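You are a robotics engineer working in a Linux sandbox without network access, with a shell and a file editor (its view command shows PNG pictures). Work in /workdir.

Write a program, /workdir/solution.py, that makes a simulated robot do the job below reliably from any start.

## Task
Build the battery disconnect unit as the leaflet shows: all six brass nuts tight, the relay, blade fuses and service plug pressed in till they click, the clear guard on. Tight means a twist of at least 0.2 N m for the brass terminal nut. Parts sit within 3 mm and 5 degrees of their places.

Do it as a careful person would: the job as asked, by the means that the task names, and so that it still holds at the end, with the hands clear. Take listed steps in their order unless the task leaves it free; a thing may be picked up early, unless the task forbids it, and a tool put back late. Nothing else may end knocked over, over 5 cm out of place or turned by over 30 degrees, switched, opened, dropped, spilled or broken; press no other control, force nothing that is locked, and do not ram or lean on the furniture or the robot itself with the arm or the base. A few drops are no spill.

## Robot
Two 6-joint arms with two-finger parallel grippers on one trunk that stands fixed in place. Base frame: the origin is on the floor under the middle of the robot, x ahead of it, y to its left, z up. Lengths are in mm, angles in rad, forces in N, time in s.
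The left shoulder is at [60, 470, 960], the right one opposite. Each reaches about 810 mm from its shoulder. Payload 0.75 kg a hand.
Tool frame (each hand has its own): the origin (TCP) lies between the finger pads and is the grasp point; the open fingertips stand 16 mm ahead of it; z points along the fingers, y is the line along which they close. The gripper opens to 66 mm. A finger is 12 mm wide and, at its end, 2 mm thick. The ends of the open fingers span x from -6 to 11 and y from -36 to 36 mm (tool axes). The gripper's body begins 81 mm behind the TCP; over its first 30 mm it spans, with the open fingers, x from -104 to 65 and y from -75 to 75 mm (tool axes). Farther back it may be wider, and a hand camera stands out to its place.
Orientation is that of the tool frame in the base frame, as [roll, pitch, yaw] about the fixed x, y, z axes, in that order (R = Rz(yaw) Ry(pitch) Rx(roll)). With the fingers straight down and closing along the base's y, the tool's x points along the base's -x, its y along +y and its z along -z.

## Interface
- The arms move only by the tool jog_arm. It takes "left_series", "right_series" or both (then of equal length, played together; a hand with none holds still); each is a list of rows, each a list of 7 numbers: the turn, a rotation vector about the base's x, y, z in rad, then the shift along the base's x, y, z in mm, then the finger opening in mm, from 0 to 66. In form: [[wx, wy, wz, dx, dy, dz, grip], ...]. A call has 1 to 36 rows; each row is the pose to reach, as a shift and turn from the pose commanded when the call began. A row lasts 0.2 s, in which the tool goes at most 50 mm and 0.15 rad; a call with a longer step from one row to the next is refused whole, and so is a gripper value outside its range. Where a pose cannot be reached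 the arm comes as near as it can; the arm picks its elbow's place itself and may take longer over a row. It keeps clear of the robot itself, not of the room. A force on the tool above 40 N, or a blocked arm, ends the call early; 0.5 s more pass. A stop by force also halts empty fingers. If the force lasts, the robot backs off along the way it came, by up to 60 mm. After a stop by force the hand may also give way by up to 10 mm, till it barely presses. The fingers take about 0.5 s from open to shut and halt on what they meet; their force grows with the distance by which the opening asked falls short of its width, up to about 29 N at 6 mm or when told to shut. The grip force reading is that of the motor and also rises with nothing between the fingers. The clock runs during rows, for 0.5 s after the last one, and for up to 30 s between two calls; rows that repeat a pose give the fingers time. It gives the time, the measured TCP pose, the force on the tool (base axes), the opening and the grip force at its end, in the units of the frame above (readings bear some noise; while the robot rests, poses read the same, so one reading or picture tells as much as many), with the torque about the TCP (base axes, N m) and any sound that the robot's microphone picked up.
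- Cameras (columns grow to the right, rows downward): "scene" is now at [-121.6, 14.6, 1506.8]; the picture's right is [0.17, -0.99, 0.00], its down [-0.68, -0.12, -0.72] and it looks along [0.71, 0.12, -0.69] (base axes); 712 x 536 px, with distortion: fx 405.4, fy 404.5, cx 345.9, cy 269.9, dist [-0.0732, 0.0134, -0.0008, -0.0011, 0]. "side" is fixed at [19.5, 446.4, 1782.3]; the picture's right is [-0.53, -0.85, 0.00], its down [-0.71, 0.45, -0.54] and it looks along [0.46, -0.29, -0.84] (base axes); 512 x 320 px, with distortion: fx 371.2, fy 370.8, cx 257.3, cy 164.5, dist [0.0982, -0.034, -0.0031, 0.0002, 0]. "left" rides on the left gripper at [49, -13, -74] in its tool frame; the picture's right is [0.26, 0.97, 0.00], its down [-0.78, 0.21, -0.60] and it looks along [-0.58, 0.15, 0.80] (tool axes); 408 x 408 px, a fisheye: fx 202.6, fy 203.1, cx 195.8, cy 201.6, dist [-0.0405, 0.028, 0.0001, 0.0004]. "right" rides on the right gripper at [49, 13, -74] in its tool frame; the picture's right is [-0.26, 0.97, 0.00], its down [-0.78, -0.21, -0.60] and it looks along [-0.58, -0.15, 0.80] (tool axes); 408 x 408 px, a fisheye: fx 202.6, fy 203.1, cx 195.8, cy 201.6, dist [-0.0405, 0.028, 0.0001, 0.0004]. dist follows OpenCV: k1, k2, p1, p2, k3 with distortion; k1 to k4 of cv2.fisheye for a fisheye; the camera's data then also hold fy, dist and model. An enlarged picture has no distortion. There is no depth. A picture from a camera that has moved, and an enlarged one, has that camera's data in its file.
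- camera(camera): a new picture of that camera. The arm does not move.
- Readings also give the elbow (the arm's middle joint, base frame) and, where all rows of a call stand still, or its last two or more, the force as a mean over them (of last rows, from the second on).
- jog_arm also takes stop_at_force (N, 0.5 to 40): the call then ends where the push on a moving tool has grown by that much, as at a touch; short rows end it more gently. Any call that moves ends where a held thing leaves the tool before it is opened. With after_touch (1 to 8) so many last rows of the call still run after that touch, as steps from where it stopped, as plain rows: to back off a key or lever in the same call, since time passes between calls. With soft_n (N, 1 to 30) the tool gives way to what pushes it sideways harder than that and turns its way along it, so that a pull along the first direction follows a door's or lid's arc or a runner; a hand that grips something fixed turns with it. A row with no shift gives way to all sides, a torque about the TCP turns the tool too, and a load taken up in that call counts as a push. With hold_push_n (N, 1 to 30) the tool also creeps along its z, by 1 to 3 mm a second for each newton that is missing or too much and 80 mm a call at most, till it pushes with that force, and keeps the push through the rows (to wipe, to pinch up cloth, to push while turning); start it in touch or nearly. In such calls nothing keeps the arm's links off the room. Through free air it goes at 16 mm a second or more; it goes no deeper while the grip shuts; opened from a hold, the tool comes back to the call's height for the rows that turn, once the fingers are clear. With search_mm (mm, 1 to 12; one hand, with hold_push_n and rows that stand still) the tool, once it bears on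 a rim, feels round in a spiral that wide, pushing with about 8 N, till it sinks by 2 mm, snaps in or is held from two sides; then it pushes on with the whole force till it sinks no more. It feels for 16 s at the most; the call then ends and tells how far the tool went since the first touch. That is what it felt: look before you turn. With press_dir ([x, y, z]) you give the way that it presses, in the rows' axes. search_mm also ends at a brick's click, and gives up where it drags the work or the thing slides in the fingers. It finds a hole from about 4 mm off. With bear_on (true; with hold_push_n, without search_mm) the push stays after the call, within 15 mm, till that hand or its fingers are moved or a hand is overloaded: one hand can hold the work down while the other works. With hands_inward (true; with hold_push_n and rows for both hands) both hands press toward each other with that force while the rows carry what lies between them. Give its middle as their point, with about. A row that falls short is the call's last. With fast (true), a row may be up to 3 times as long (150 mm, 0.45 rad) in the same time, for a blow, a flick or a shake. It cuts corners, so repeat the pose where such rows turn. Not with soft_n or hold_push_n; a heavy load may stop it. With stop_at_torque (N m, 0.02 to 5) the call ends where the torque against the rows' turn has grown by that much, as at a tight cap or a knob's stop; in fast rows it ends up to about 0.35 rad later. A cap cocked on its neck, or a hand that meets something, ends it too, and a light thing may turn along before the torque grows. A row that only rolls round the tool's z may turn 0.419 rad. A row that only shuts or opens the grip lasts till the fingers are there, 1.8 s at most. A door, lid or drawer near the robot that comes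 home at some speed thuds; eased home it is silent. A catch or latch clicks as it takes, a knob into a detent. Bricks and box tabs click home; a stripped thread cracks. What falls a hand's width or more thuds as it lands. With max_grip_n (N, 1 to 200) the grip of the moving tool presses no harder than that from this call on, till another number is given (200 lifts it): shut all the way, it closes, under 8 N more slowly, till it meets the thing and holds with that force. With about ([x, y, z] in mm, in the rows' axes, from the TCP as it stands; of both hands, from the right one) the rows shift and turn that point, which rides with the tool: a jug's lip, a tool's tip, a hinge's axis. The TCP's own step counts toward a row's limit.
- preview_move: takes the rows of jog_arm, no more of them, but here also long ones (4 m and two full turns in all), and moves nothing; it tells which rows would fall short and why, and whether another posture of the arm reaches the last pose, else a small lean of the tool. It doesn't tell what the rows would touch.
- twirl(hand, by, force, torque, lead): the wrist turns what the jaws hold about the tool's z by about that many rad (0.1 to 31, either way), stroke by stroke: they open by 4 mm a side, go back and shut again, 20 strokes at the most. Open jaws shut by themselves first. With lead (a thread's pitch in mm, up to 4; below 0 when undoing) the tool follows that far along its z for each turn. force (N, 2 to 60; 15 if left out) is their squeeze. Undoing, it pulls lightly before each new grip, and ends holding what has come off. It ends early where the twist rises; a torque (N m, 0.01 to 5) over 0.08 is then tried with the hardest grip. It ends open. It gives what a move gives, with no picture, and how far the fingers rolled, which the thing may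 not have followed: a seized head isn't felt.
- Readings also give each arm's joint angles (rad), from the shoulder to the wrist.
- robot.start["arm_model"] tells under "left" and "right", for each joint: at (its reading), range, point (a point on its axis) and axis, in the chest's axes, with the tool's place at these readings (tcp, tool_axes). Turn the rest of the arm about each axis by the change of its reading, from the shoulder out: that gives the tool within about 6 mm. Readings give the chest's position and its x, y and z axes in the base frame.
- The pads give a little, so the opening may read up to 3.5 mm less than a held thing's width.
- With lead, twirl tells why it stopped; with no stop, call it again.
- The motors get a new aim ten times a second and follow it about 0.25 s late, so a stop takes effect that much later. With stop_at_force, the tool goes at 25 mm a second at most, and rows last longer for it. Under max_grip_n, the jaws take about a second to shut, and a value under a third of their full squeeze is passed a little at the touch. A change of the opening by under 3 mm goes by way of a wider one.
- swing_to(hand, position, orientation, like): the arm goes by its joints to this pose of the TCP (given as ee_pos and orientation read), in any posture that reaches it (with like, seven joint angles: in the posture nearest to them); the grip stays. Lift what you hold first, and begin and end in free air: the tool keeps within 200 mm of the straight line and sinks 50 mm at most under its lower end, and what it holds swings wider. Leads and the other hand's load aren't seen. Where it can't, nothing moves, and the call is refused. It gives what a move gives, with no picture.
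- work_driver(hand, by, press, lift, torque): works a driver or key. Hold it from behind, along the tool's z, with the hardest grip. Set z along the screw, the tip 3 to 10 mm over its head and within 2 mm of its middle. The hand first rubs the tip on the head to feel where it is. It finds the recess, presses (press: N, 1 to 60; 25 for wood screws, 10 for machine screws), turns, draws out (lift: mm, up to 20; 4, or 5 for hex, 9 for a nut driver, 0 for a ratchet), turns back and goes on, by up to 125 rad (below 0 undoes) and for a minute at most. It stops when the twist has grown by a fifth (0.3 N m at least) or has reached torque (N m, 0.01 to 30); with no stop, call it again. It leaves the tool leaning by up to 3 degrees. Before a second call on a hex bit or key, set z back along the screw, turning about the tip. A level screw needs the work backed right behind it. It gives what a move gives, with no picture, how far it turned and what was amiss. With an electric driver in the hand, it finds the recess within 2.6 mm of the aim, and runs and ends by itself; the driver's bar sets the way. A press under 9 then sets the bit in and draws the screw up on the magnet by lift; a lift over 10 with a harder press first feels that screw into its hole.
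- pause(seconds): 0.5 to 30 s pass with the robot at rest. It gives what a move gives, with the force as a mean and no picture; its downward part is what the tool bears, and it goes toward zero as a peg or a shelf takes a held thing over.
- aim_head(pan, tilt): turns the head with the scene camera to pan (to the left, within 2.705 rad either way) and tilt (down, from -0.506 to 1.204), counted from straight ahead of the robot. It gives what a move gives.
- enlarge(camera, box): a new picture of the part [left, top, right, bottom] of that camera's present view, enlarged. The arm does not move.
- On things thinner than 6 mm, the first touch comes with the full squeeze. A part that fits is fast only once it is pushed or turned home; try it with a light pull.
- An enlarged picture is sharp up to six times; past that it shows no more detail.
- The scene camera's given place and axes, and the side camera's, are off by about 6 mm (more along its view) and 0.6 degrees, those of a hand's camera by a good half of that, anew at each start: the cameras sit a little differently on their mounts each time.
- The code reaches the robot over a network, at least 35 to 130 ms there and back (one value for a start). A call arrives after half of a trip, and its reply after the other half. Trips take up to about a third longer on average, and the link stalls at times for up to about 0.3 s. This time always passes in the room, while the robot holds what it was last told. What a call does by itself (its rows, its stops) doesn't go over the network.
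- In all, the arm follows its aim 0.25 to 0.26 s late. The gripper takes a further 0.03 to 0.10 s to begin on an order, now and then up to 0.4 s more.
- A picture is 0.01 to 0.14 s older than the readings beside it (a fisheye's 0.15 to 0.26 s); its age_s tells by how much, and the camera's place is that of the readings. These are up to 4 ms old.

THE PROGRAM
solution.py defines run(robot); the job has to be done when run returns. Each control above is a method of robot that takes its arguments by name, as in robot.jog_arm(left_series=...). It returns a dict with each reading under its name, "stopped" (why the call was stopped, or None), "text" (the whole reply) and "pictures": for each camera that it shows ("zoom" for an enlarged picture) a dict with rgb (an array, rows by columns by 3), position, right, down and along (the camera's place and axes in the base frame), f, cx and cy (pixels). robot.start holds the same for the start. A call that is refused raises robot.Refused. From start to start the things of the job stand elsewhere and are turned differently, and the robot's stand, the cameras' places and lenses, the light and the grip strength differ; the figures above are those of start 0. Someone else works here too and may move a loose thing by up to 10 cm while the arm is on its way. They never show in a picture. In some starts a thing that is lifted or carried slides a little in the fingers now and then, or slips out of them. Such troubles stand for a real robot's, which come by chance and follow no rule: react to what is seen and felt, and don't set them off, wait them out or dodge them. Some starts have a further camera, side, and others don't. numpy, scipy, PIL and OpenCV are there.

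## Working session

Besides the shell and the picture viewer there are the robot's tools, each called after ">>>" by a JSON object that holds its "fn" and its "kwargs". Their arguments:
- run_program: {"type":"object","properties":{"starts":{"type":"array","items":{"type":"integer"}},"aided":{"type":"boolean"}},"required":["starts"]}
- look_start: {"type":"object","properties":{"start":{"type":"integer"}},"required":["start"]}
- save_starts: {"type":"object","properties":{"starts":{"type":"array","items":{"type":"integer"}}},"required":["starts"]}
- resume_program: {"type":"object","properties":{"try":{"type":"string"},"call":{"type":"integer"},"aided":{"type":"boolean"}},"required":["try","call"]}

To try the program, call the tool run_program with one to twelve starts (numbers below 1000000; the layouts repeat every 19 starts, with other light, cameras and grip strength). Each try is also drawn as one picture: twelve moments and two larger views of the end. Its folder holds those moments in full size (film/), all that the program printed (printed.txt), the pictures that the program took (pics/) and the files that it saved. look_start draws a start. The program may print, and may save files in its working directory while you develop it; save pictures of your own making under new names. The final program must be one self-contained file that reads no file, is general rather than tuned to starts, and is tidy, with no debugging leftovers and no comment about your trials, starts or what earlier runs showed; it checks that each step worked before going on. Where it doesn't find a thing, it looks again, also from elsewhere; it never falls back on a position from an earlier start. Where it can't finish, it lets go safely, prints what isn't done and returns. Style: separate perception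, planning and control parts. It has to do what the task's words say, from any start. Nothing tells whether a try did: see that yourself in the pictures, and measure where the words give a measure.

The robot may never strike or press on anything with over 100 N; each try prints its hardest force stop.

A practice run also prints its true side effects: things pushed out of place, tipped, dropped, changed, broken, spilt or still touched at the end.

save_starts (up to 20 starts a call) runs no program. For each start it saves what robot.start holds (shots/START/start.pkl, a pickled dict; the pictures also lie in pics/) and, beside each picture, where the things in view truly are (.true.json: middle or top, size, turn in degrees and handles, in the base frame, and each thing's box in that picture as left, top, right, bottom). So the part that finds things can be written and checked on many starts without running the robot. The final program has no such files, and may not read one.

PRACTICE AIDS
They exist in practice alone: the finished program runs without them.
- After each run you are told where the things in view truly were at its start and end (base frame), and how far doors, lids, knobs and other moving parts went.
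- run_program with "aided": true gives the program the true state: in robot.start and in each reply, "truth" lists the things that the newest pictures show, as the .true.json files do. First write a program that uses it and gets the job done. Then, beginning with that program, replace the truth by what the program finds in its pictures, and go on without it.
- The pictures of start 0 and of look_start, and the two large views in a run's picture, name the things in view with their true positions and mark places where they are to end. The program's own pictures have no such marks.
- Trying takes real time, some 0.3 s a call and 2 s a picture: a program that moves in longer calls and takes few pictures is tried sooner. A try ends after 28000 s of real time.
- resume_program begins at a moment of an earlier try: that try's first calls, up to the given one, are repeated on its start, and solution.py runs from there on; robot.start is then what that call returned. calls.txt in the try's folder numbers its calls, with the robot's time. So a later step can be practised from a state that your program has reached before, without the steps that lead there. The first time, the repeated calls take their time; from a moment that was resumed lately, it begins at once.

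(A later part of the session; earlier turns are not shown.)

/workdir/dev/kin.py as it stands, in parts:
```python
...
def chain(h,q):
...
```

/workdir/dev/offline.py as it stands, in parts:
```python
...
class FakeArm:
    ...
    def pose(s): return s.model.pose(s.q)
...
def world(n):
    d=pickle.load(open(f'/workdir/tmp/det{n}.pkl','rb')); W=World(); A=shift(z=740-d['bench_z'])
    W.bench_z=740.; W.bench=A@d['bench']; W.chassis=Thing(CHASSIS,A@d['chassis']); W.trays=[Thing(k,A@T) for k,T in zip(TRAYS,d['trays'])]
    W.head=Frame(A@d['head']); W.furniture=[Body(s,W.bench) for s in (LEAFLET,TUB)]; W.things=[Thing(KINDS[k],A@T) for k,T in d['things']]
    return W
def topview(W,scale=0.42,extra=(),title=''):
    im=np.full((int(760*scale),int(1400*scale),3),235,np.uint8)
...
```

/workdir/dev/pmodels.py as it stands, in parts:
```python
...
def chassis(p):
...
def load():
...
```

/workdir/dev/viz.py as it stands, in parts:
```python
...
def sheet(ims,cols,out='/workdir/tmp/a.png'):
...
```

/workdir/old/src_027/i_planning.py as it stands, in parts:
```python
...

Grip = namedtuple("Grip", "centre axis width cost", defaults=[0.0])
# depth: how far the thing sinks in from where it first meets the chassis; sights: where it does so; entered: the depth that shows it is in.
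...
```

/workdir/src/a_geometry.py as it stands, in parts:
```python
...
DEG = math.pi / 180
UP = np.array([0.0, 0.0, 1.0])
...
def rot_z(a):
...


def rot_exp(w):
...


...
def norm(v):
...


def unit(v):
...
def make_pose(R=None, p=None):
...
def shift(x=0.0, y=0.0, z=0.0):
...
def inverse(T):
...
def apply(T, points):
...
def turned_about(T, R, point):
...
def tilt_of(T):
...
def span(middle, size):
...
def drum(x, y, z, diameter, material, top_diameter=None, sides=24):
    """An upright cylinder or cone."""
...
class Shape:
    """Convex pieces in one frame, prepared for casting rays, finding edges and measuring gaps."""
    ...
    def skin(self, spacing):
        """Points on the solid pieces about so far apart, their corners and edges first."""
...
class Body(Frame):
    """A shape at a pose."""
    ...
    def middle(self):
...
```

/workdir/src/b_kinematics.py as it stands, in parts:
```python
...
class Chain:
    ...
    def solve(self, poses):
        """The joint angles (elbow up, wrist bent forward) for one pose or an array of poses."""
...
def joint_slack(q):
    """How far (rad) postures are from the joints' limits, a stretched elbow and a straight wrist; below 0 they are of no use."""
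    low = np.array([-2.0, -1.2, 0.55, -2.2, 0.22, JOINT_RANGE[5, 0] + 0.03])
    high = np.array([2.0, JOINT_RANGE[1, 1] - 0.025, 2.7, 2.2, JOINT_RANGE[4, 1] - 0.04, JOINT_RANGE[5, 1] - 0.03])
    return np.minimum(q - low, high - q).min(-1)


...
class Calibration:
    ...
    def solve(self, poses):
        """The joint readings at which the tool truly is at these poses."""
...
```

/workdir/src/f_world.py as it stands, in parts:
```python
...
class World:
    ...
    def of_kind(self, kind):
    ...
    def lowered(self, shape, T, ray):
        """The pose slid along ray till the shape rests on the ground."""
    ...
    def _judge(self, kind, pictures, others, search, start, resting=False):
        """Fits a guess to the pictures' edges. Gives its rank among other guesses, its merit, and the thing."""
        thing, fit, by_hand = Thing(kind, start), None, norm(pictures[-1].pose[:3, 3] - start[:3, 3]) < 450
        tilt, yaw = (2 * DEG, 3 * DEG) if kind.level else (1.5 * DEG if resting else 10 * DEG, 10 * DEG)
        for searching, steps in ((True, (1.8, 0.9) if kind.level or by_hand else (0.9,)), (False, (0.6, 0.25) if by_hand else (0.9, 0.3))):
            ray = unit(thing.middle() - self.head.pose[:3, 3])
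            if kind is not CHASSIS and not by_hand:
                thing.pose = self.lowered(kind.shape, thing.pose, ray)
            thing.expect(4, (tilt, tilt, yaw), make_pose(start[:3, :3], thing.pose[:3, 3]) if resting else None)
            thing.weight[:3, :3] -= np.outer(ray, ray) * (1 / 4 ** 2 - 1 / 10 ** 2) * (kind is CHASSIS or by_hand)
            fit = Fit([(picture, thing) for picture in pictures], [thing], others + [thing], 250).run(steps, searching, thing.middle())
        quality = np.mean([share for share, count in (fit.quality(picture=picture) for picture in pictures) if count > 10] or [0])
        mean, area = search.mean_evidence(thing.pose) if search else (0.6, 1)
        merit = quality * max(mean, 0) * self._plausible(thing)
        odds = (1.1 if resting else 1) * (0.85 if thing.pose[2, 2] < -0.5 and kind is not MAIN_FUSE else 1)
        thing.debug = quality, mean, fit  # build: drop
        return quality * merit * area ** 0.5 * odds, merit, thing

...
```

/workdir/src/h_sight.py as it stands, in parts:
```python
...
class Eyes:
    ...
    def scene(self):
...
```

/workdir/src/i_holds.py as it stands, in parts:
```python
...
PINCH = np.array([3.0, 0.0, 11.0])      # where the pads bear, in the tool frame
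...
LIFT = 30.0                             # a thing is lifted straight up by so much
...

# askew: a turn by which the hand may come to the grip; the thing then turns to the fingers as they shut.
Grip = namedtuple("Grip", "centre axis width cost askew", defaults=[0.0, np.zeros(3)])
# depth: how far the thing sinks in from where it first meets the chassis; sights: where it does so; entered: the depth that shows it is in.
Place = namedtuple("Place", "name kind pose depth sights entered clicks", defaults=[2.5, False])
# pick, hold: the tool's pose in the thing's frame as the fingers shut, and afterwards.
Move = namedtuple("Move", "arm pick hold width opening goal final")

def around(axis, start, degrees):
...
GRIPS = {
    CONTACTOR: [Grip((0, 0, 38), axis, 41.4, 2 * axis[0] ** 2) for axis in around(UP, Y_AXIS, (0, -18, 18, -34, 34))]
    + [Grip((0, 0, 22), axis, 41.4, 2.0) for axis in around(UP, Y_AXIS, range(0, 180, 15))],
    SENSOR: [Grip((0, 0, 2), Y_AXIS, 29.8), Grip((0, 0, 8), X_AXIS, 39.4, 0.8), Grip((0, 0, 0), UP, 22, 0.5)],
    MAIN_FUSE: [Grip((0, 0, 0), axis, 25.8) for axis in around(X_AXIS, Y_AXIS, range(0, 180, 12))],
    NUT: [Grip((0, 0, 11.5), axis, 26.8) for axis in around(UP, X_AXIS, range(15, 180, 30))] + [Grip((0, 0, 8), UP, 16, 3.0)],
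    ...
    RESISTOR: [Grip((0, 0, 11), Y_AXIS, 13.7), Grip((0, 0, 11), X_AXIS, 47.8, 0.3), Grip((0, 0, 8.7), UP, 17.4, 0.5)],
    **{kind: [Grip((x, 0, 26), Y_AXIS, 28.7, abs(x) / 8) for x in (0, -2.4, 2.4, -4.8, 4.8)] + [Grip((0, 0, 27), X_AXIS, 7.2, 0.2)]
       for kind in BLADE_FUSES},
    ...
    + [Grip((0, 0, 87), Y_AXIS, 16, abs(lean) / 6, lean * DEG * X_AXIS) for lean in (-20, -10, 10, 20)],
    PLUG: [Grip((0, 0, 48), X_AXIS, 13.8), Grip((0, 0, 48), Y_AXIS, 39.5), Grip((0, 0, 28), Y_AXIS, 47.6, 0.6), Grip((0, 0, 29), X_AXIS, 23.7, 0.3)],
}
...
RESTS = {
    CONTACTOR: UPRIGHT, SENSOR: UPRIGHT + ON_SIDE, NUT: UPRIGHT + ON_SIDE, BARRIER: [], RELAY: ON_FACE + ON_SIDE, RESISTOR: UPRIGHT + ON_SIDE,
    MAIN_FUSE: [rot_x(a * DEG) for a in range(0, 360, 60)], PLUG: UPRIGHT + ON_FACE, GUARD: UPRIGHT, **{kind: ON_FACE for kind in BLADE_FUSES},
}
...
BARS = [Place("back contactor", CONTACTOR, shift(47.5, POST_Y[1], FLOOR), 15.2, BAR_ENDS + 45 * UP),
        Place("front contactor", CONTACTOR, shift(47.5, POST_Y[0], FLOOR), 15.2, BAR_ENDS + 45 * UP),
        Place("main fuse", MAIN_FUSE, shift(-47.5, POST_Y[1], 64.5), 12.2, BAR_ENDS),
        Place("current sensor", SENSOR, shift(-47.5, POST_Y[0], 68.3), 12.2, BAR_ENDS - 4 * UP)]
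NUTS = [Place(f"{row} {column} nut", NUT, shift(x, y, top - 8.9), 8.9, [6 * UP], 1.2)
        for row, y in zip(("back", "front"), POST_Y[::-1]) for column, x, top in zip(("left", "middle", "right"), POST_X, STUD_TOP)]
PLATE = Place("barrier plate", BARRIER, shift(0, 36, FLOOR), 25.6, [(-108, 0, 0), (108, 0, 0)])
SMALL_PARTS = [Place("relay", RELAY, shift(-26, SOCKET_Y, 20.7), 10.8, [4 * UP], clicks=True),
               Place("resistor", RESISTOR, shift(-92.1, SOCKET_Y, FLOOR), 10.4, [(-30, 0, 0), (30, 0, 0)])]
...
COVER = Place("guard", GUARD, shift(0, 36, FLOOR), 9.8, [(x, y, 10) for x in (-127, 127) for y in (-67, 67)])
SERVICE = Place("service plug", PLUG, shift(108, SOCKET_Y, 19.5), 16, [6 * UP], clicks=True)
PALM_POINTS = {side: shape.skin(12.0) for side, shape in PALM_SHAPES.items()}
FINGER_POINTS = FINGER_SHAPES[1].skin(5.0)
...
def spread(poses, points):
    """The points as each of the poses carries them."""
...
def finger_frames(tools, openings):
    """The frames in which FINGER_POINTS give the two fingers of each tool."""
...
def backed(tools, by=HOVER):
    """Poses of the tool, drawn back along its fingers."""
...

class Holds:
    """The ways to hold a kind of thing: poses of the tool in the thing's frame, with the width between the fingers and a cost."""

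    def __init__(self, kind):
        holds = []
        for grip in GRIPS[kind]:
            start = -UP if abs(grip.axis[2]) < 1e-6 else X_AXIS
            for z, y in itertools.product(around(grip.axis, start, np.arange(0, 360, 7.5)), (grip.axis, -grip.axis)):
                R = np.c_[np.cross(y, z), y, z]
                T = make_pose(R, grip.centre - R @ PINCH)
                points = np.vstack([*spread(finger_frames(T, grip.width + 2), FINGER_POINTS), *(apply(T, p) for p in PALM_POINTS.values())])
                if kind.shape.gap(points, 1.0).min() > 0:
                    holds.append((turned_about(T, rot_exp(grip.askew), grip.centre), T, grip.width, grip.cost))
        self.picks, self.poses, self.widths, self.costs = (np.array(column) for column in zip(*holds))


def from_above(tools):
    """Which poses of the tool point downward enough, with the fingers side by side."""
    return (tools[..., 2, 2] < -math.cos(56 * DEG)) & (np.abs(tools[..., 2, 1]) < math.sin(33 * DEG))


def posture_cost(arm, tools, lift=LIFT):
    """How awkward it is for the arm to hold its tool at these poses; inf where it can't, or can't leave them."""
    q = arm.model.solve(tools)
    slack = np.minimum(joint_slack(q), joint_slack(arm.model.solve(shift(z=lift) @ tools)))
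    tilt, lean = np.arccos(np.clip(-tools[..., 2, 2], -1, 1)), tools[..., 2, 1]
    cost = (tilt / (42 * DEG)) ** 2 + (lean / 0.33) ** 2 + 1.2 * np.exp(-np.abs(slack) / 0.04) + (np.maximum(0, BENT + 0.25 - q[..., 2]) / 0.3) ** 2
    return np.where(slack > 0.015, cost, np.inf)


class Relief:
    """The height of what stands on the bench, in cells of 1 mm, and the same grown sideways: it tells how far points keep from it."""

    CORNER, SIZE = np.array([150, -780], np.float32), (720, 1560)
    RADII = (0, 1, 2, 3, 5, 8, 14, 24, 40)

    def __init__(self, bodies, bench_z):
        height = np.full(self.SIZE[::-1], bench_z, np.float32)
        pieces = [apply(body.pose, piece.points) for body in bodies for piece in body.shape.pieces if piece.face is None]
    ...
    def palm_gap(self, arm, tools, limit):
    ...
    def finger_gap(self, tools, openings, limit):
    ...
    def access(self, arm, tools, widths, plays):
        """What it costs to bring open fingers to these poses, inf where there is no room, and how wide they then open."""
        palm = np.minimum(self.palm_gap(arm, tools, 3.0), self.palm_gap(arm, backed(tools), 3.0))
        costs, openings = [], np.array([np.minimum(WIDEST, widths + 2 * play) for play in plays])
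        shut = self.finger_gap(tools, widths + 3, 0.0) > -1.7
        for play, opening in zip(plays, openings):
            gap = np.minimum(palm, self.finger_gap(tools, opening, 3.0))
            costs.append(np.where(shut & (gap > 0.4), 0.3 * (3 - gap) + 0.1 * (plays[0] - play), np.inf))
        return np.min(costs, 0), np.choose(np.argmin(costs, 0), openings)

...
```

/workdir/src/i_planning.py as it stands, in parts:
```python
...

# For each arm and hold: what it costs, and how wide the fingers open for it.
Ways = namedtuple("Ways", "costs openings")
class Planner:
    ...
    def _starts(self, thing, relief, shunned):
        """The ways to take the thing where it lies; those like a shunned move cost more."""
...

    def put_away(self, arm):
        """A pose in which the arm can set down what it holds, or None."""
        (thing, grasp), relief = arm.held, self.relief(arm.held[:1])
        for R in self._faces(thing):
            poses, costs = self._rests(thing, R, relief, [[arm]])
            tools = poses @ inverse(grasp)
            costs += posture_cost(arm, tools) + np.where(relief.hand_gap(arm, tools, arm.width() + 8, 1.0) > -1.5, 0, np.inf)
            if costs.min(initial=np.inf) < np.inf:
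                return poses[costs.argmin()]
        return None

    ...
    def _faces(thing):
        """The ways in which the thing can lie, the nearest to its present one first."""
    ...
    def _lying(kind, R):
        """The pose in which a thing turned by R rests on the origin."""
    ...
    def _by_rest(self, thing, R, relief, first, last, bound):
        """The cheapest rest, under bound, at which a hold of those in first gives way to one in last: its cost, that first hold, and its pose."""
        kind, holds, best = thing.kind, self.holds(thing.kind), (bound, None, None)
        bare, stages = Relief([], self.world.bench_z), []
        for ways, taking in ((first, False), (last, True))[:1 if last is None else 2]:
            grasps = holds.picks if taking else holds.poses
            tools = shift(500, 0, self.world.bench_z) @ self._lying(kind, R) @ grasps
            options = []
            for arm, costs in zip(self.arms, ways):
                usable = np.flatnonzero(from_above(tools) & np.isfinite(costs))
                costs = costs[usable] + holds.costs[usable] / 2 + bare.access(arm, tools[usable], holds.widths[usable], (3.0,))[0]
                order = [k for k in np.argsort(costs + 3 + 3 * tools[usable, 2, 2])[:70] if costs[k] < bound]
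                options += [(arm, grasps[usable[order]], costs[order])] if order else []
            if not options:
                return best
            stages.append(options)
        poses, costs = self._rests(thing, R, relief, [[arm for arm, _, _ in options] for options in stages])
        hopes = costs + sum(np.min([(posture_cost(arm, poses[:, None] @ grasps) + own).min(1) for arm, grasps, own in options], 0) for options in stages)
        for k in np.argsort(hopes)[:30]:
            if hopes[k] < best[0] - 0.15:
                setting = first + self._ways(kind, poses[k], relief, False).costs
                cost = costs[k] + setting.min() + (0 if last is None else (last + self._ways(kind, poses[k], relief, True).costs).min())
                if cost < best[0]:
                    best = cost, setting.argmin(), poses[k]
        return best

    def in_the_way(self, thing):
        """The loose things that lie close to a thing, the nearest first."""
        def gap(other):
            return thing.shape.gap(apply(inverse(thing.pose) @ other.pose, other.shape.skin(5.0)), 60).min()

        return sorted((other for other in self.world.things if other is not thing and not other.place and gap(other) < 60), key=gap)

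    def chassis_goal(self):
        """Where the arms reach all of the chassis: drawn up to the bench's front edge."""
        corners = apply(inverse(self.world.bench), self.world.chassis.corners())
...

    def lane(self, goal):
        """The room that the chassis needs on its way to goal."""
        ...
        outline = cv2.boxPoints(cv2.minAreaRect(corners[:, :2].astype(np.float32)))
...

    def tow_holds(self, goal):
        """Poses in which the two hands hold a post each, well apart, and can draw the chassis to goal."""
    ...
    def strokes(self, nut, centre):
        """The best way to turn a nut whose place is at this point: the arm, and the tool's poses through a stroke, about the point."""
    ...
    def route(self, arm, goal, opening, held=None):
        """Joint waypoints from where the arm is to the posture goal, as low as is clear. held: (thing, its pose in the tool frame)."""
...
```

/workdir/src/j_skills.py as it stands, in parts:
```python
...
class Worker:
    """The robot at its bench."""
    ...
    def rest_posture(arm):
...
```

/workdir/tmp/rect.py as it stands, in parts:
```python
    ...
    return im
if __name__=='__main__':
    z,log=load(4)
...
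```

```bash
cd /workdir; ./py - <<'E'
p='src/i_holds.py'; s=open(p).read()
s=s.replace('''# askew: a turn by which the hand may come to the grip; the thing then turns to the fingers as they shut.
Grip = namedtuple("Grip", "centre axis width cost askew", defaults=[0.0, np.zeros(3)])''','''Grip = namedtuple("Grip", "centre axis width cost", defaults=[0.0])''')
s=s.replace("# pick, hold: the tool's pose in the thing's frame as the fingers shut, and afterwards.","# pick: the tool's pose in the thing's frame as the fingers shut; hold: the same once the thing has turned to the fingers.")
s=s.replace('''    + [Grip((0, 0, 22), axis, 41.4, 2.0) for axis in around(UP, Y_AXIS, range(0, 180, 15))],''','''    + [Grip((0, 0, z), axis, 41.4, cost) for axis in around(UP, Y_AXIS, range(0, 180, 15)) for z, cost in ((24, 2.0), (14, 4.0))],''')
s=s.replace('''MAIN_FUSE: [Grip((0, 0, 0), axis, 25.8) for axis in around(X_AXIS, Y_AXIS, range(0, 180, 12))],''','''MAIN_FUSE: [Grip((0, 0, 0), axis, 25.8) for axis in around(X_AXIS, Y_AXIS, range(0, 180, 12))] + [Grip((0, 0, z), X_AXIS, 51.6, 2.0) for z in (-11, 11)],''')
a=s.index('    **{kind: [Grip((x, 0, 26)'); b=s.index('    PLUG: [Grip')
s=s[:a]+'''    **{kind: [Grip((x, 0, 26), Y_AXIS, 28.7, abs(x) / 8) for x in (0, -2.4, 2.4, -4.4, 4.4)] + [Grip((0, 0, 27), X_AXIS, 7.2, 0.2)]
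       + [Grip((x, 0, 16.9), UP, 33.8, 3.0) for x in (-3.4, 3.4)] for kind in BLADE_FUSES},
    GUARD: [Grip((x, 0, 86), Y_AXIS, 16, abs(x) / 20) for x in (0, -14, 14)],
'''+s[b:]
a=s.index('class Holds:'); b=s.index('def from_above')
s=s[:a]+'''def clear_of(shape, tools, openings):
    """For each pose of the tool in a shape's frame: whether the hand keeps out of the shape."""
    parts = [*spread(finger_frames(tools, openings), FINGER_POINTS), *(spread(tools, points) for points in PALM_POINTS.values())]
    return np.array([shape.gap(points, 1.0).min() > 0 for points in np.concatenate(parts, 1)], bool)


def askew(tools, yaw, lean):
    """Poses of the tool, turned about their pinch: about the upright, and so that one finger goes lower than the other."""
    axes, result = unit(np.cross(tools[:, :3, 1], UP)), tools.copy()
    result[:, :3, :3] = rot_z(yaw * DEG) @ Rotation.from_rotvec(axes * lean * DEG).as_matrix() @ tools[:, :3, :3]
    result[:, :3, 3] += (tools - result)[:, :3, :3] @ PINCH + 0.1 * abs(lean) * UP
    return result


class Holds:
    """The ways to hold a kind of thing: poses of the tool in the thing's frame, with the width between the fingers and a cost."""

    def __init__(self, kind):
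        holds = []
        for grip in GRIPS[kind]:
            start = -UP if abs(grip.axis[2]) < 1e-6 else X_AXIS
            for z, y in itertools.product(around(grip.axis, start, np.arange(0, 360, 7.5)), (grip.axis, -grip.axis)):
                R = np.c_[np.cross(y, z), y, z]
                holds.append((make_pose(R, grip.centre - R @ PINCH), grip.width, grip.cost))
        poses, widths, costs = (np.array(column) for column in zip(*holds))
        clear = clear_of(kind.shape, poses, widths + 2)
        self.poses, self.widths, self.costs = poses[clear], widths[clear], costs[clear]


'''+s[b:]
s=s.replace('''        palm = np.minimum(self.palm_gap(arm, tools, 3.0), self.palm_gap(arm, backed(tools), 3.0))
''','''        tools = shift(z=1.2) @ tools
        palm = np.minimum(self.palm_gap(arm, tools, 3.0), self.palm_gap(arm, backed(tools), 3.0))
''').replace("widths + 3, 0.0) > -1.7","widths + 3, 0.0) > -1.0")
open(p,'w').write(s)

p='src/i_planning.py'; s=open(p).read()
a=s.index('# For each arm and hold'); b=s.index('    def put_away')
s=s[:a]+'''# For each arm and hold: what it costs, how wide the fingers open for it, and the tool's pose.
Ways = namedtuple("Ways", "costs openings tools")
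NO_PLAN = np.inf, None


class Planner:
    REGRASP = 3.0       # the cost of setting a thing down and taking it anew

    def __init__(self, world, arms):
        self.world, self.arms = world, arms
        self.holds = functools.cache(Holds)

    def relief(self, without=(), more=()):
        return Relief(self.world.bodies(without) + self.world.furniture + list(more), self.world.bench_z)

    def _ways(self, kind, tools, relief, plays, lift=LIFT):
        """The ways to bring a hand to these poses, one for each of a kind's holds. plays: how far off the fingers may stand."""
        holds, ways = self.holds(kind), Ways(*np.full((2, len(self.arms), len(tools)), np.inf), np.array([tools] * len(self.arms)))
        for arm, costs, openings in zip(self.arms, ways.costs, ways.openings):
            usable = from_above(tools)
            costs[usable] = posture_cost(arm, tools[usable], lift) + holds.costs[usable] / 2
            usable = np.isfinite(costs)
            extra, openings[usable] = relief.access(arm, tools[usable], holds.widths[usable], plays)
            costs[usable] += extra
        return ways

    def starts(self, thing, shunned=(), skewed=False):
        """The ways to take the thing where it lies, also askew if so told; those like a shunned move cost more."""
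        holds, relief = self.holds(thing.kind), self.relief([thing])
        best = self._ways(thing.kind, thing.pose @ holds.poses, relief, (6.0, 3.0))
        yaws = (0,) if thing.kind.level else (0, -15, 15, -30, 30)
        for yaw, lean in list(itertools.product(yaws, (0, -10, 10, -20, 20)))[1:] if skewed else ():
            ways = self._ways(thing.kind, askew(thing.pose @ holds.poses, yaw, lean), relief, (9.0, 6.0))
            ways.costs[:] += 1 + math.hypot(yaw, lean) / 10
            better = ways.costs < best.costs
            better[better] = clear_of(thing.shape, inverse(thing.pose) @ ways.tools[better], ways.openings[better] - 3)
            for old, new in zip(best, ways):
                old[better] = new[better]
        for move in shunned:
            a = self.arms.index(move.arm)
            best.costs[a, np.einsum("ij,hij->h", (thing.pose @ move.pick)[:3, :3], best.tools[a, :, :3, :3]) > 2.85] += 4
        return best

    def ends(self, place, chassis, relief):
        """For each arm and hold: what it costs to put a thing into its place with the chassis at this pose, and by which of its turns."""
        goals = np.array([chassis @ place.pose @ make_pose(turn) for turn in place.kind.turns])
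        costs = np.array([self._ways(place.kind, T @ self.holds(place.kind).poses, relief, (3.0,), place.depth + 15).costs for T in goals])
        return 1.3 * costs.min(0), goals[costs.argmin(0)]

    def _move(self, thing, starts, way, goal, final):
        holds, (a, h) = self.holds(thing.kind), np.unravel_index(way, starts.costs.shape)
        return Move(self.arms[a], inverse(thing.pose) @ starts.tools[a, h], holds.poses[h], holds.widths[h], starts.openings[a, h], goal, final)

    def next_move(self, thing, place, shunned=()):
        """The first move of the cheapest chain that takes the thing to its place; failing that, one that gives it more room; or None."""
        ends, goals = self.ends(place, self.world.chassis.pose, self.relief([thing]))
        for skewed in (False, True):
            starts = self.starts(thing, shunned, skewed)
            direct = starts.costs + ends
            best = direct.min(), self._move(thing, starts, direct.argmin(), goals.reshape(-1, 4, 4)[direct.argmin()], True)
            if best[0] > self.REGRASP + 2:
                cost, move = self.to_rest(thing, starts, ends, bound=best[0] - self.REGRASP)
                best = (cost + self.REGRASP, move) if move else best
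            self.cost = best[0]  # build: drop
            if best[0] < 14:
                break
        return best[1] if best[0] < np.inf else self.to_rest(thing, starts)[1]

    def to_rest(self, thing, starts, onward=None, keep_off=(), bound=np.inf):
        """The cheapest move, under bound, that sets the thing down, and its cost. onward: what each arm and hold then costs to go on with."""
        relief, best = self.relief([thing] * (onward is not None), keep_off), NO_PLAN
        for rank, R in enumerate(self._faces(thing)):
            cost, way, rest = self._by_rest(thing, R, relief, starts.costs + 0.5 * (rank > 0), onward, min(bound, best[0]))
            if rest is not None:
                best = cost, self._move(thing, starts, way, rest, False)
                if onward is None:
                    break
        return best

'''+s[b:]
s=s.replace('''        for ways, taking in ((first, False), (last, True))[:1 if last is None else 2]:
            grasps = holds.picks if taking else holds.poses
            tools = shift(500, 0, self.world.bench_z) @ self._lying(kind, R) @ grasps
            options = []
''','''        tools = shift(500, 0, self.world.bench_z) @ self._lying(kind, R) @ holds.poses
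        for ways in (first,) if last is None else (first, last):
            options = []
''').replace("[(arm, grasps[usable[order]], costs[order])]","[(arm, holds.poses[usable[order]], costs[order])]")
s=s.replace('''                setting = first + self._ways(kind, poses[k], relief, False).costs
                cost = costs[k] + setting.min() + (0 if last is None else (last + self._ways(kind, poses[k], relief, True).costs).min())
                if cost < best[0]:
                    best = cost, setting.argmin(), poses[k]
''','''                there = self._ways(kind, poses[k] @ holds.poses, relief, (4.5,)).costs
                cost = costs[k] + (first + there).min() + (0 if last is None else (last + there).min())
                if cost < best[0]:
                    best = cost, (first + there).argmin(), poses[k]
''')
s=s.replace('''    def lane(self, goal):''','''    def foreseen(self, chassis, places):
        """The relief of the bare bench with the chassis at this pose and these places filled."""
        bodies = [Body(CHASSIS.shape, chassis)] + [Body(place.kind.shape, chassis @ place.pose) for place in places]
        return Relief(bodies + self.world.trays + self.world.furniture, self.world.bench_z)

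    def staging_move(self, thing, ends, lane, shunned=()):
        """Before the chassis fills the lane, the one place that both arms reach well: a move that takes the thing
        out of the lane, or over to the arm that has to fit it. None if there is no need or no way."""
        in_lane = lane.shape.gap(apply(thing.pose, thing.shape.skin(5.0)), 1).min() < 0
        for skewed in (False, True):
            starts = self.starts(thing, shunned, skewed)
            near, fitting = starts.costs.min(1), ends.min(1)
            if not in_lane and near.min() < np.inf and (near + fitting).min() < near.min() + fitting.min() + 4:
                return None
            move = self.to_rest(thing, starts, ends, [lane], np.inf if in_lane else near.min() + fitting.min() + 6)[1]
            if not move and not in_lane and fitting.min() < np.inf:
                move = self.to_rest(thing, starts, np.where(fitting == fitting.min(), 0, np.inf)[:, None] + np.zeros_like(ends))[1]
            if not move and in_lane:
                move = self.to_rest(thing, starts, None, [lane])[1]
            if move:
                return move
        return None

    def lane(self, goal):''')
open(p,'w').write(s)
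p='src/f_world.py'; s=open(p).read()
s=s.replace('''        quality = np.mean([share for share''','''        if kind is not CHASSIS and not by_hand:
            thing.pose = self.lowered(kind.shape, thing.pose, ray)
        quality = np.mean([share for share''')
open(p,'w').write(s)
p='dev/offline.py'; s=open(p).read()
s=s.replace("    return W\n","    for t in W.things: t.pose=W.lowered(t.shape,t.pose,unit(t.middle()-W.head.pose[:3,3]))\n    for t in W.of_kind(RESISTOR):\n        if t.pose[2,2]<-.5: t.pose=W.lowered(t.shape,turned_about(t.pose,rot_exp(t.pose[:3,0]*math.pi),t.middle()),-UP)\n    return W\n")
open(p,'w').write(s)
E
cat > tmp/p1.py <<'E'
from offline import *
H=functools.cache(Holds)
def tl(T): return '%.0f'%(180-tilt_of(T)/DEG)
def doit(P,thing,move,goal=None):
    arm=move.arm; out=''
    for a in P.arms:
        if a is not arm: a.q=Worker.rest_posture(a)
    try:
        q=arm.model.solve(backed(thing.pose@move.pick)); P.route(arm,q,move.opening); arm.q=arm.model.solve(shift(z=30)@thing.pose@move.pick)
        q2=arm.model.solve(shift(z=30)@move.goal@move.hold); r=P.route(arm,q2,move.width,(thing,inverse(move.hold))); arm.q=arm.model.solve(backed(move.goal@move.hold))
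    except Trouble as e: out='!ROUTE'
    e=min(arm.model.solve(T)[2] for T in (thing.pose@move.pick,move.goal@move.hold))
    out=arm.side[0].upper()+tl(thing.pose@move.pick)+'>'+tl(move.goal@move.hold)+('(q%.2f)'%e if e<0.95 else '')+('*' if norm(move.pick-move.hold)>1e-6 else '')+out
    thing.pose=move.goal; return out
ORDER=[*BARS,*NUTS,PLATE,*SMALL_PARTS,COVER,SERVICE]
def nm(place): return ''.join(x[:2] if ' ' in place.name else x[:4] for x in place.name.split())
def simulate(W,quiet=False):
    arms=[FakeArm(s) for s in SIDES]; P=Planner(W,arms); P.holds=H
    goal=P.chassis_goal(); lane=P.lane(goal); log=[]; pairs={}; count=0
    from scipy.optimize import linear_sum_assignment
    for kind in PARTS:
        ps=[p for p in ORDER if p.kind is kind]; ts=W.of_kind(kind)
        if ts:
            D=np.array([[norm(t.middle()-(goal@p.pose)[:3,3])**2 for t in ts] for p in ps])
            for i,j in zip(*linear_sum_assignment(D)): pairs[ps[i].name]=ts[j]
    def inl(t): return lane.shape.gap(apply(t.pose,t.shape.skin(5.0)),1).min()<0
    for place in sorted([p for p in ORDER if p.name in pairs],key=lambda p:not inl(pairs[p.name])):
        t=pairs[place.name]; ends=P.ends(place,goal,P.foreseen(goal,ORDER[:ORDER.index(place)]))[0]; s=''
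        for k in range(4):
            m=P.staging_move(t,ends,lane)
            if not m: break
            s+=doit(P,t,m)+' '; count+=1
        if inl(t): s+='INLANE'
        if s: log.append('A'+nm(place)+' '+s.strip())
    try:
        tools=P.tow_holds(goal); log.append('tow %.2f'%min(a.model.solve(T)[2] for a,T in zip(arms,tools)))
    except Trouble: log.append('tow FAIL')
    W.chassis.pose=goal
    for place in ORDER:
        s=nm(place)+' '
        if place.name not in pairs: continue
        t=pairs[place.name]; G=goal@place.pose; worst=0
        for k in range(4):
            m=P.next_move(t,place); worst=max(worst,P.cost)
            if not m: s+='FAIL'; break
            s+='%.0f:'%P.cost+doit(P,t,m)+' '; count+=1
            if m.final: break
        t.pose=G; t.place=place
        if place.kind is NUT:
            try: a,ps=P.strokes(t,G[:3,3]); s+=f'{a.side[0]}{len(ps)}@{tl(ps[0])}'; worst=max(worst,9*(len(ps)<9))
            except Trouble: s+='STROKEFAIL'; worst=99
        if worst>(8.5 if 'blade' not in place.name else 11) or '!' in s: log.append(s.strip())
    return f'moves {count} '+'|'.join(log)
if __name__=='__main__':
    for n in map(int,sys.argv[1:]):
        t0=time.process_time(); r=simulate(world(n)); print(n,'%.0fs'%(time.process_time()-t0),r)
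E
(./py tmp/p1.py 0 1 2 3 4 5 6 7 8 9 > tmp/o1.txt 2>&1 &  ./py tmp/p1.py 10 11 12 13 14 15 16 17 18 > tmp/o2.txt 2>&1; wait); cat tmp/o1.txt tmp/o2.txt
```

```text
0 13s moves 29 Afrrinu L1>0|Ablblfu R31>45|Asepl R0>0|Abaco R53>52(q0.89) L15>15|Amafu R22>22 L30>30|Acuse R22>22 L22>22|Aresi R15>15 L30>30|tow 1.08|baminu 2:L3>30 l6@31|grblfu 11:R39>38 4:R52>38
1 9s moves 27 Abarinu L8>8|Afrminu L1>0|Afrrinu L1>0|Aresi L23>22|Amafu R15>14 L15>15|tow 1.38|baco 12:R40>53(q0.70)|grblfu 11:R12>30 4:R45>45
2 9s moves 25 Abarinu R23>22|Afrrinu L1>0|Ablblfu R2>0|Asepl R0>0|tow 1.45|mafu 13:R39>44 4:R45>45
3 8s moves 22 Afrrinu R23>23|Arela R7>7|Aresi R1>0|Ablblfu R17>7|tow 1.46
4 8s moves 24 Afrrinu R7>8|Aresi R0>0|tow 1.44
5 9s moves 26 Afrrinu L1>0|Aresi L14>15|Agrblfu R2>0|Ablblfu R27>8|Abarinu L8>8 R53>40|tow 1.39|mafu 12:R36>37(q0.70)|baminu 9:L16>15 4:L38>38 r11@24
6 7s moves 21 Afrrinu R14>15|tow 1.51
7 14s moves 29 Afrrinu L1>0|Arela L15>15|Aresi L1>0|Amafu R15>15 L8>8|tow 1.37|cuse 11:R33>52 4:R45>45|yeblfu inf:R13>15 inf:R0>0 inf:R0>0 inf:R0>0
8 12s moves 31 Abarinu R30>30|Afrrinu L1>0|Asepl R0>0|Amafu R8>8 L30>30|Acuse R22>22 L30>30|Aresi R30>30 L22>22|tow 1.33|baco 16:R40>53(q0.70)*|frco 13:R53>52 1:R30>30|rela 12:R41>45*|blblfu 14:R55>38* 3:R52>38
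9 9s moves 24 Abarinu R14>15|Afrminu L27>23|Afrrinu L1>0|Amafu R6>8 L22>22|tow 1.35|baco 12:R37>52 2:R30>30|baminu 1:L30>30 l8@24
10 17s moves 33 Amafu R40>39|Agrblfu L2>0|Afrco R32>30(q0.75)* L0>0|Acuse R22>22 L8>8|Arela R23>22 L0>0|Ablblfu R23>22 L8>8|Asepl R0>0|tow 1.29|balenu 3:L39>37 l7@45|resi inf:R21>22 inf:R0>0 inf:R0>0 inf:R0>0
11 10s moves 25 Abaminu L26>15*|Abarinu L0>0|Afrrinu L1>0|Ablblfu L29>15|Acuse R2>22 L0>0|tow 1.28
12 9s moves 25 Afrrinu L1>0|Ablblfu R4>8|Amafu R37>38 L0>0|Aresi R8>0|tow 1.42|sepl 12:R23>22(q0.75) 3:R45>45
13 8s moves 22 Abarinu L1>0|Afrrinu R1>0|Ayeblfu R17>15|tow 1.47|mafu 12:R45>45*
14 9s moves 26 Abarinu L1>0|Ayeblfu R5>7|Agrblfu R1>0|Amafu R22>22 L7>7|Aresi R30>30 L8>8|tow 1.32|balenu 10:L14>15 3:L54>37 l45@0
15 6s moves 19 Abarinu R30>30|Afrrinu L1>0|tow 1.44
16 18s moves 30 Abarinu L1>0|Afrrinu L1>0|Ablblfu R19>22|Amafu R15>15 L8>8|Aresi R7>8 L15>15|tow 1.32|baco 10:R53>52(q0.82)|yeblfu inf:R4>30 inf:R0>0 inf:R0>0 inf:R0>0|grblfu FAIL|blblfu inf:R0>0 inf:R0>0 inf:R0>0 inf:R0>0
17 8s moves 21 Abarinu R23>22|Aresi R7>8|Agrblfu R5>7|tow 1.29|baco 10:R47>45(q0.79)*|mafu 9:R38>38(q0.88)|guar 13:L42>37(q0.80)*
18 9s moves 26 Afrrinu L1>0|Arela L18>15|Agrblfu R3>0|Amafu R2>0|Aresi R7>8 L8>8|tow 1.35|cuse 10:R37>38 4:R45>45
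```

```bash
cd /workdir; cat > tmp/p3.py <<'E'
from p1 import *
for n,place in ((7,SMALL_PARTS[2]),(16,SMALL_PARTS[2]),(16,SMALL_PARTS[4]),(10,SMALL_PARTS[1])):
    W=world(n); arms=[FakeArm(s) for s in SIDES]; P=Planner(W,arms); P.holds=H; goal=P.chassis_goal(); rel=P.foreseen(goal,ORDER[:ORDER.index(place)])
    h=H(place.kind); G=goal@place.pose; T=G@h.poses; tilt=np.degrees(np.arccos(-T[:,2,2])); print(n,place.name,G[:3,3])
    for a in arms:
        u=from_above(T)&(tilt>36)&(h.costs<1)&(h.costs!=0.2)&((h.costs>0.5)|(n==10)); 
        pc=posture_cost(a,T[u],27); pg=rel.palm_gap(a,shift(z=1.2)@T[u],3); pb=rel.palm_gap(a,backed(T[u]),3); fg=rel.finger_gap(shift(z=1.2)@T[u],h.widths[u]+6,3); q=a.model.solve(T[u])
        k=np.argsort(pc)[:8]
        print(' ',a.side,' '.join('%.0f:%.1f/%.0f,%.0f,%.0f/r%.1f'%(tilt[u][i],pc[i],pg[i],pb[i],fg[i],q[i,5]) for i in k))
E
./py tmp/p3.py
```

```text
7 yellow blade fuse [309.74  53.9  759.5 ]
  left 38:0.8/3,3,3/r1.2 38:0.8/3,3,3/r-1.9 38:0.8/3,3,3/r-1.8 38:0.8/3,3,3/r1.3 45:1.1/3,3,3/r0.8 45:1.1/3,3,3/r-2.3 45:1.1/1,3,3/r0.9 45:1.1/3,3,3/r-2.2
  right 37:0.8/3,3,3/r-1.3 37:0.8/3,3,3/r-1.3 37:0.8/3,3,3/r1.8 37:0.8/3,3,3/r1.8 45:1.2/3,3,3/r1.3 45:1.2/3,3,3/r-1.8 45:1.2/3,3,3/r-1.8 45:1.2/3,3,3/r1.3
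16 yellow blade fuse [323.61  63.46 759.5 ]
  left 38:0.8/3,3,3/r1.2 38:0.8/3,3,3/r-1.9 38:0.8/3,3,3/r-1.8 38:0.8/3,3,3/r1.3 45:1.1/3,3,3/r0.8 45:1.1/3,3,3/r-2.3 45:1.1/1,3,3/r0.9 45:1.1/3,3,3/r-2.2
  right 37:0.8/3,3,3/r-1.2 37:0.8/3,3,3/r-1.3 37:0.8/3,3,3/r1.9 37:0.8/3,3,3/r1.9 45:1.2/3,3,3/r-1.7 45:1.2/3,3,3/r1.4 45:1.2/3,3,3/r-1.7 45:1.2/3,3,3/r1.4
16 blue blade fuse [323.76  11.46 759.5 ]
  left 38:0.8/3,3,2/r-1.6 38:0.8/3,3,3/r-1.6 38:0.8/3,3,2/r1.5 38:0.8/3,3,3/r1.5 45:1.1/-1,3,2/r1.0 45:1.1/-5,3,2/r-2.1 45:1.2/-1,3,2/r1.1 45:1.2/-5,3,3/r-2.0
  right 37:0.8/3,3,3/r-1.5 37:0.8/3,3,3/r-1.5 37:0.8/3,3,3/r1.6 37:0.8/3,3,3/r1.6 45:1.2/3,3,3/r1.1 45:1.2/3,3,3/r-2.0 45:1.2/3,3,3/r1.2 45:1.2/3,3,3/r-1.9
10 resistor [566.46 180.14 756.  ]
  left 38:0.8/-0,3,1/r1.3 38:0.8/1,3,1/r-1.8 45:1.2/-8,3,-0/r-1.2 45:1.2/-4,3,0/r1.9 37:1.4/3,3,1/r1.4 37:1.4/3,3,1/r-1.7 53:1.6/-36,-3,-0/r-0.8 53:1.6/-21,3,0/r2.3
  right 38:inf/1,3,1/r-1.9 38:inf/-0,3,1/r1.2 45:inf/-8,3,-0/r-1.8 45:inf/-3,3,0/r1.3 53:inf/-36,-3,-0/r-1.7 53:inf/-21,3,0/r1.4 52:inf/-238,-275,3/r-2.1 52:inf/-332,-310,3/r1.0
```

```bash
cd /workdir; ./py - <<'E'
p='src/i_holds.py'; s=open(p).read()
s=s.replace('Move = namedtuple("Move", "arm pick','Move = namedtuple("Move", "thing arm pick')
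s=s.replace('''       + [Grip((x, 0, 16.9), UP, 33.8, 3.0) for x in (-3.4, 3.4)] for kind in BLADE_FUSES},''','''       + [Grip((x, y, 16.9), UP, 33.8, 3.0 + abs(y) / 4) for x in (-3.6, 3.6) for y in (0, -7, 7)]
       + [Grip((x, 0, z), Y_AXIS, 28.7, 4.0) for x in (-4.4, 4.4) for z in (14, 33)] for kind in BLADE_FUSES},''')
s=s.replace("slack > 0.015, cost","slack > 0.012, cost")
open(p,'w').write(s)
p='src/b_kinematics.py'; s=open(p).read()
s=s.replace("JOINT_RANGE[1, 1] - 0.025","JOINT_RANGE[1, 1]")
open(p,'w').write(s)

p='src/i_planning.py'; s=open(p).read()
s=s.replace('''    def starts(self, thing, shunned=(), skewed=False):
        """The ways to take the thing where it lies, also askew if so told; those like a shunned move cost more."""
        holds, relief = self.holds(thing.kind), self.relief([thing])
        best =''','''    def _starts(self, thing, relief, shunned, skewed):
        """The ways to take the thing where it lies, also askew if so told; those like a shunned move cost more."""
        holds = self.holds(thing.kind)
        best =''')
s=s.replace('''        for move in shunned:
''','''        for move in (move for move in shunned if move.thing is thing):
''')
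a=s.index('    def _move(self'); b=s.index('    def put_away')
s=s[:a]+'''    def _at_rest(self, kind, R):
        """For each arm and hold: about what it costs on the bare bench, when a thing lies turned by R."""
        holds, costs = self.holds(kind), np.full((len(self.arms), len(self.holds(kind).poses)), np.inf)
        tools = shift(500, 0, self.world.bench_z) @ self._lying(kind, R) @ holds.poses
        usable, bare = from_above(tools), Relief([], self.world.bench_z)
        for arm, row in zip(self.arms, costs):
            row[usable] = holds.costs[usable] / 2 + bare.access(arm, tools[usable], holds.widths[usable], (4.5,))[0]
        return costs, slant_cost(tools)

    def _with_regrasp(self, kind, ends):
        """The costs of ends, where the same arm may set the thing down once more on the way."""
        options = [ends]
        for R in RESTS[kind]:
            there = sum(self._at_rest(kind, R))
            options.append(there + (there + ends).min(1, keepdims=True) + self.REGRASP + 1)
        return np.min(options, 0)

    def _move(self, thing, starts, way, goal, final):
        holds, (a, h) = self.holds(thing.kind), np.unravel_index(way, starts.costs.shape)
        return Move(thing, self.arms[a], inverse(thing.pose) @ starts.tools[a, h], holds.poses[h], holds.widths[h], starts.openings[a, h], goal, final)

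    def _chain(self, thing, place, shunned, ignored=()):
        """The cost of the cheapest chain of moves that takes the thing to its place, and the first of them."""
        relief = self.relief([thing, *ignored])
        ends, goals = self.ends(place, self.world.chassis.pose, relief)
        for skewed in (False, True):
            starts = self._starts(thing, relief, shunned, skewed)
            direct = starts.costs + ends
            best = direct.min(), self._move(thing, starts, direct.argmin(), goals.reshape(-1, 4, 4)[direct.argmin()], True)
            for regrasps in (1, 2):
                if best[0] > regrasps * (self.REGRASP + 2):
                    onward = ends if regrasps == 1 else self._with_regrasp(thing.kind, ends)
                    cost, move = self._to_rest(thing, starts, onward, bound=best[0] - self.REGRASP)
                    best = (cost + self.REGRASP, move) if move else best
            if best[0] < self.DEAR:
                break
        return best if best[0] < np.inf else NO_PLAN

    def next_move(self, thing, place, shunned=()):
        """The next move toward having the thing in its place, which may be to take another one out of the way; or None."""
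        cost, move = self._chain(thing, place, shunned)
        self.cost = cost  # build: drop
        if cost > self.DEAR:
            centres = np.array([thing.middle(), apply(self.world.chassis.pose @ place.pose, thing.shape.middle)])
            apart = {other: np.linalg.norm(centres - other.middle(), axis=1).min() for other in self.world.things if other is not thing and not other.place}
            near = sorted((other for other in apart if apart[other] < 170 + other.shape.radius), key=apart.get)
            for count in range(1, len(near) + 1):
                if self._chain(thing, place, shunned, near[:count])[0] < cost - 2 * self.REGRASP:
                    zones = [Body(Shape([drum(x, y, span(self.world.bench_z, 2 * FLOOR), 320, "clear")]), np.eye(4)) for x, y, _ in centres]
                    return self.aside(near[count - 1], zones, shunned) or move
        return move or self.aside(thing, (), shunned)

    def aside(self, thing, keep_off, shunned, onward=None):
        """A move that sets the thing down somewhere else with room, or None."""
        relief, best = self.relief([thing]), NO_PLAN
        for skewed in (False, True):
            if best[0] > self.DEAR:
                best = self._to_rest(thing, self._starts(thing, relief, shunned, skewed), onward, keep_off)
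        return best[1]

    def _to_rest(self, thing, starts, onward, keep_off=(), bound=np.inf):
        """The cost of the cheapest move, under bound, that sets the thing down, and that move. onward: what it then costs to go on with each arm and hold."""
        relief, best = self.relief([thing] * (onward is not None), keep_off), NO_PLAN
        for rank, R in enumerate(self._faces(thing)):
            cost, way, rest = self._by_rest(thing, R, relief, starts.costs + 0.5 * (rank > 0), onward, min(bound, best[0]))
            if rest is not None:
                best = cost, self._move(thing, starts, way, rest, False)
        return best

'''+s[b:]
s=s.replace('''    REGRASP = 3.0       # the cost of setting a thing down and taking it anew
''','''    REGRASP = 3.0       # the cost of setting a thing down and taking it anew
    DEAR = 14.0         # a plan that costs more is worth a wider search
''')
a=s.index('        bare, stages = Relief'); b=s.index('            if not options:')
s=s[:a]+'''        (plain, slant), stages = self._at_rest(kind, R), []
        for ways in (first,) if last is None else (first, last):
            options = []
            for arm, costs in zip(self.arms, ways + plain):
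                order = [h for h in np.argsort(costs + slant)[:70] if costs[h] + slant[h] < bound]
                options += [(arm, holds.poses[order], costs[order])] if order else []
'''+s[b:]
a=s.index('    def in_the_way'); b=s.index('    def chassis_goal')
s=s[:a]+s[b:]
a=s.index('    def staging_move'); b=s.index('    def lane(self')
s=s[:a]+'''    def staging_move(self, thing, ends, lane, shunned=()):
        """Before the chassis fills the lane, the one place that both arms reach well: a move that takes the thing
        out of the lane, or over to the arm that has to fit it. None if there is no need or no way."""
        onward = self._with_regrasp(thing.kind, ends)
        if lies_in(thing, lane):
            return self.aside(thing, [lane], shunned, onward) or self.aside(thing, [lane], shunned)
        near, fitting = self._starts(thing, self.relief([thing]), (), False).costs.min(1), ends.min(1)
        near = near if near.min() < np.inf else np.array([norm(thing.middle() - arm.chain.shoulder) / 10 for arm in self.arms])
        if (near + fitting).min() > near.min() + fitting.min() + 4.5:
            onward[fitting.argmax()] = np.inf
            return self.aside(thing, (), shunned, onward)
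        return None

'''+s[b:]
s=s.replace('''NO_PLAN = np.inf, None
''','''NO_PLAN = np.inf, None


def lies_in(thing, zone):
    return zone.shape.gap(apply(thing.pose, thing.shape.skin(5.0)), 1).min() < 0
''')
open(p,'w').write(s)
p='src/i_holds.py'; s=open(p).read()
a=s.index('def posture_cost'); b=s.index('class Relief')
s=s[:a]+'''def slant_cost(tools):
    return (np.arccos(np.clip(-tools[..., 2, 2], -1, 1)) / (42 * DEG)) ** 2 + (tools[..., 2, 1] / 0.33) ** 2


def posture_cost(arm, tools, lift=LIFT):
    """How awkward it is for the arm to hold its tool at these poses; inf where it can't, or can't lift it from there."""
    q = arm.model.solve(tools)
    slack = np.minimum(joint_slack(q), joint_slack(arm.model.solve(shift(z=lift) @ tools)))
    cost = slant_cost(tools) + 1.2 * np.exp(-np.abs(slack) / 0.05) + (np.maximum(0, BENT + 0.25 - q[..., 2]) / 0.3) ** 2
    return np.where(slack > 0.012, cost, np.inf)


'''+s[b:]
open(p,'w').write(s)
p='tmp/p1.py'; s=open(p).read()
s=s.replace("arm=move.arm; out=''","arm=move.arm; out=''; other=move.thing is not thing; thing=move.thing").replace("thing.pose=move.goal; return out","thing.pose=move.goal; return ('['+thing.kind.name[:6]+']' if other else '')+out").replace("for k in range(4):\n            m=P.next","for k in range(5):\n            m=P.next").replace("if s: log.append('A'","if s.count('>')>2 or 'IN' in s or '*' in s or '!' in s: log.append('A'")
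open(p,'w').write(s)
E
(./py tmp/p1.py 0 1 2 3 4 5 6 7 8 9 > tmp/o1.txt 2>&1 &  ./py tmp/p1.py 10 11 12 13 14 15 16 17 18 > tmp/o2.txt 2>&1; wait); cat tmp/o1.txt tmp/o2.txt
```

```text
0 18s moves 27 tow 1.08|baco 14:R46>45(q0.81)*|baminu 2:L3>30 l6@31|grblfu 11:R39>38 3:R52>38
1 13s moves 25 tow 1.38|baco 12:R40>53(q0.70)|grblfu 11:R12>30 4:R45>45
2 13s moves 25 tow 1.45|mafu 13:R39>44 4:R45>45
3 12s moves 22 tow 1.46
4 13s moves 24 tow 1.44
5 14s moves 26 tow 1.39|mafu 12:R36>37(q0.70)|baminu 9:L16>15 4:L38>38 r11@24
6 11s moves 21 tow 1.43
7 18s moves 26 tow 1.37|cuse 11:R33>52 4:R45>45
8 20s moves 31 tow 1.33|baco 15:R39>53(q0.64)*|frco 13:R53>52 1:R30>30|rela 12:R41>45*|blblfu 14:R55>38* 4:R52>38
9 13s moves 24 tow 1.35|baco 12:R37>52 2:R30>30|baminu 1:L30>30 l8@24
10 23s moves 32 Afrco R32>30(q0.75)* L0>0|tow 1.29|balenu 3:L39>37 l7@45|resi 17:L29>30(q0.74) 7:L38>52 1:L15>15
11 16s moves 25 Abaminu L26>15*|tow 1.28
12 14s moves 26 tow 1.34|sepl 12:R23>22(q0.75) 3:R45>45
13 13s moves 22 tow 1.47|mafu 12:R45>45*
14 13s moves 26 tow 1.32|balenu 10:L14>15 3:L54>37 l45@0
15 10s moves 19 tow 1.44
16 25s moves 26 tow 1.32|baco 10:R53>52(q0.82)|yeblfu 15:R4>30 8:R38>52|grblfu FAIL|blblfu inf:[servic]R0>0 4:R45>45
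17 11s moves 21 tow 1.29|baco 10:R47>45(q0.79)*|mafu 9:R38>38(q0.88)|guar 13:L42>37(q0.80)*
18 14s moves 27 tow 1.35|cuse 10:R37>38 4:R45>45
```

```bash
cd /workdir; cat > tmp/p3.py <<'E'
from p1 import *
W=world(16); arms=[FakeArm(s) for s in SIDES]; P=Planner(W,arms); P.holds=H; t=W.of_kind(BLADE_FUSES[1])[0]; a=arms[1]; h=H(t.kind); rel=P.relief([t])
print(t.middle(),t.pose[:3,:3].round(2).tolist(), apply(inverse(W.bench),t.middle()))
z,th=pickle.load(open(sorted(glob.glob(f'runs/*_start16/scene.pkl'))[-1],'rb')); print([x['centre'] for x in th if 'chassis' in x['name']],W.chassis.pose[:3,3])
best=[]
for yaw in (0,-15,15,-30,30):
  for lean in (0,-10,10,-20,20):
    T=askew(t.pose@h.poses,yaw,lean); u=from_above(T); q=a.model.solve(T[u]); s=joint_slack(q); acc=rel.access(a,T[u],h.widths[u],(9.,6.))[0]
    for k in np.argsort(-s)[:6]: best.append((s[k],yaw,lean,acc[k],q[k].round(2).tolist(),180-tilt_of(T[u][k])/DEG))
for b in sorted(best,reverse=True)[:6]: print(b)
for b in [b for b in sorted(best,reverse=True) if b[3]<9][:3]: print(b)
sheet([topview(W,0.6)],1)
E
./py tmp/p3.py
```

```text
[ 703.67 -149.27  745.16] [[0.07, 0.1, -0.99], [0.08, 0.99, 0.1], [0.99, -0.09, 0.06]] [227.95 199.25   5.16]
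[[503.0, 75.0, 778.0]] [519.16  78.02 740.  ]
(np.float64(0.1170595162257364), 15, 20, np.float64(inf), [0.48, 1.1, 0.93, -0.06, 0.35, 0.46], 43.531160657012066)
(np.float64(0.10555923550873461), 30, -10, np.float64(inf), [0.55, 1.11, 1.0, -0.98, 0.33, 0.85], 50.551838454538654)
(np.float64(0.10536642301550403), 30, -20, np.float64(inf), [0.42, 1.12, 0.92, 0.52, 0.42, 2.83], 43.531160657012066)
(np.float64(0.10402907781822221), 15, -20, np.float64(inf), [0.48, 1.1, 0.96, -0.07, 0.32, -2.66], 43.531160657012066)
(np.float64(0.10209925721046686), 30, 0, np.float64(inf), [0.51, 1.12, 0.9, -0.31, 0.42, -2.85], 41.613076478455554)
(np.float64(0.10150029666753868), 15, 20, np.float64(inf), [0.48, 1.12, 0.93, -0.06, 0.33, 0.47], 43.531160657012066)
```

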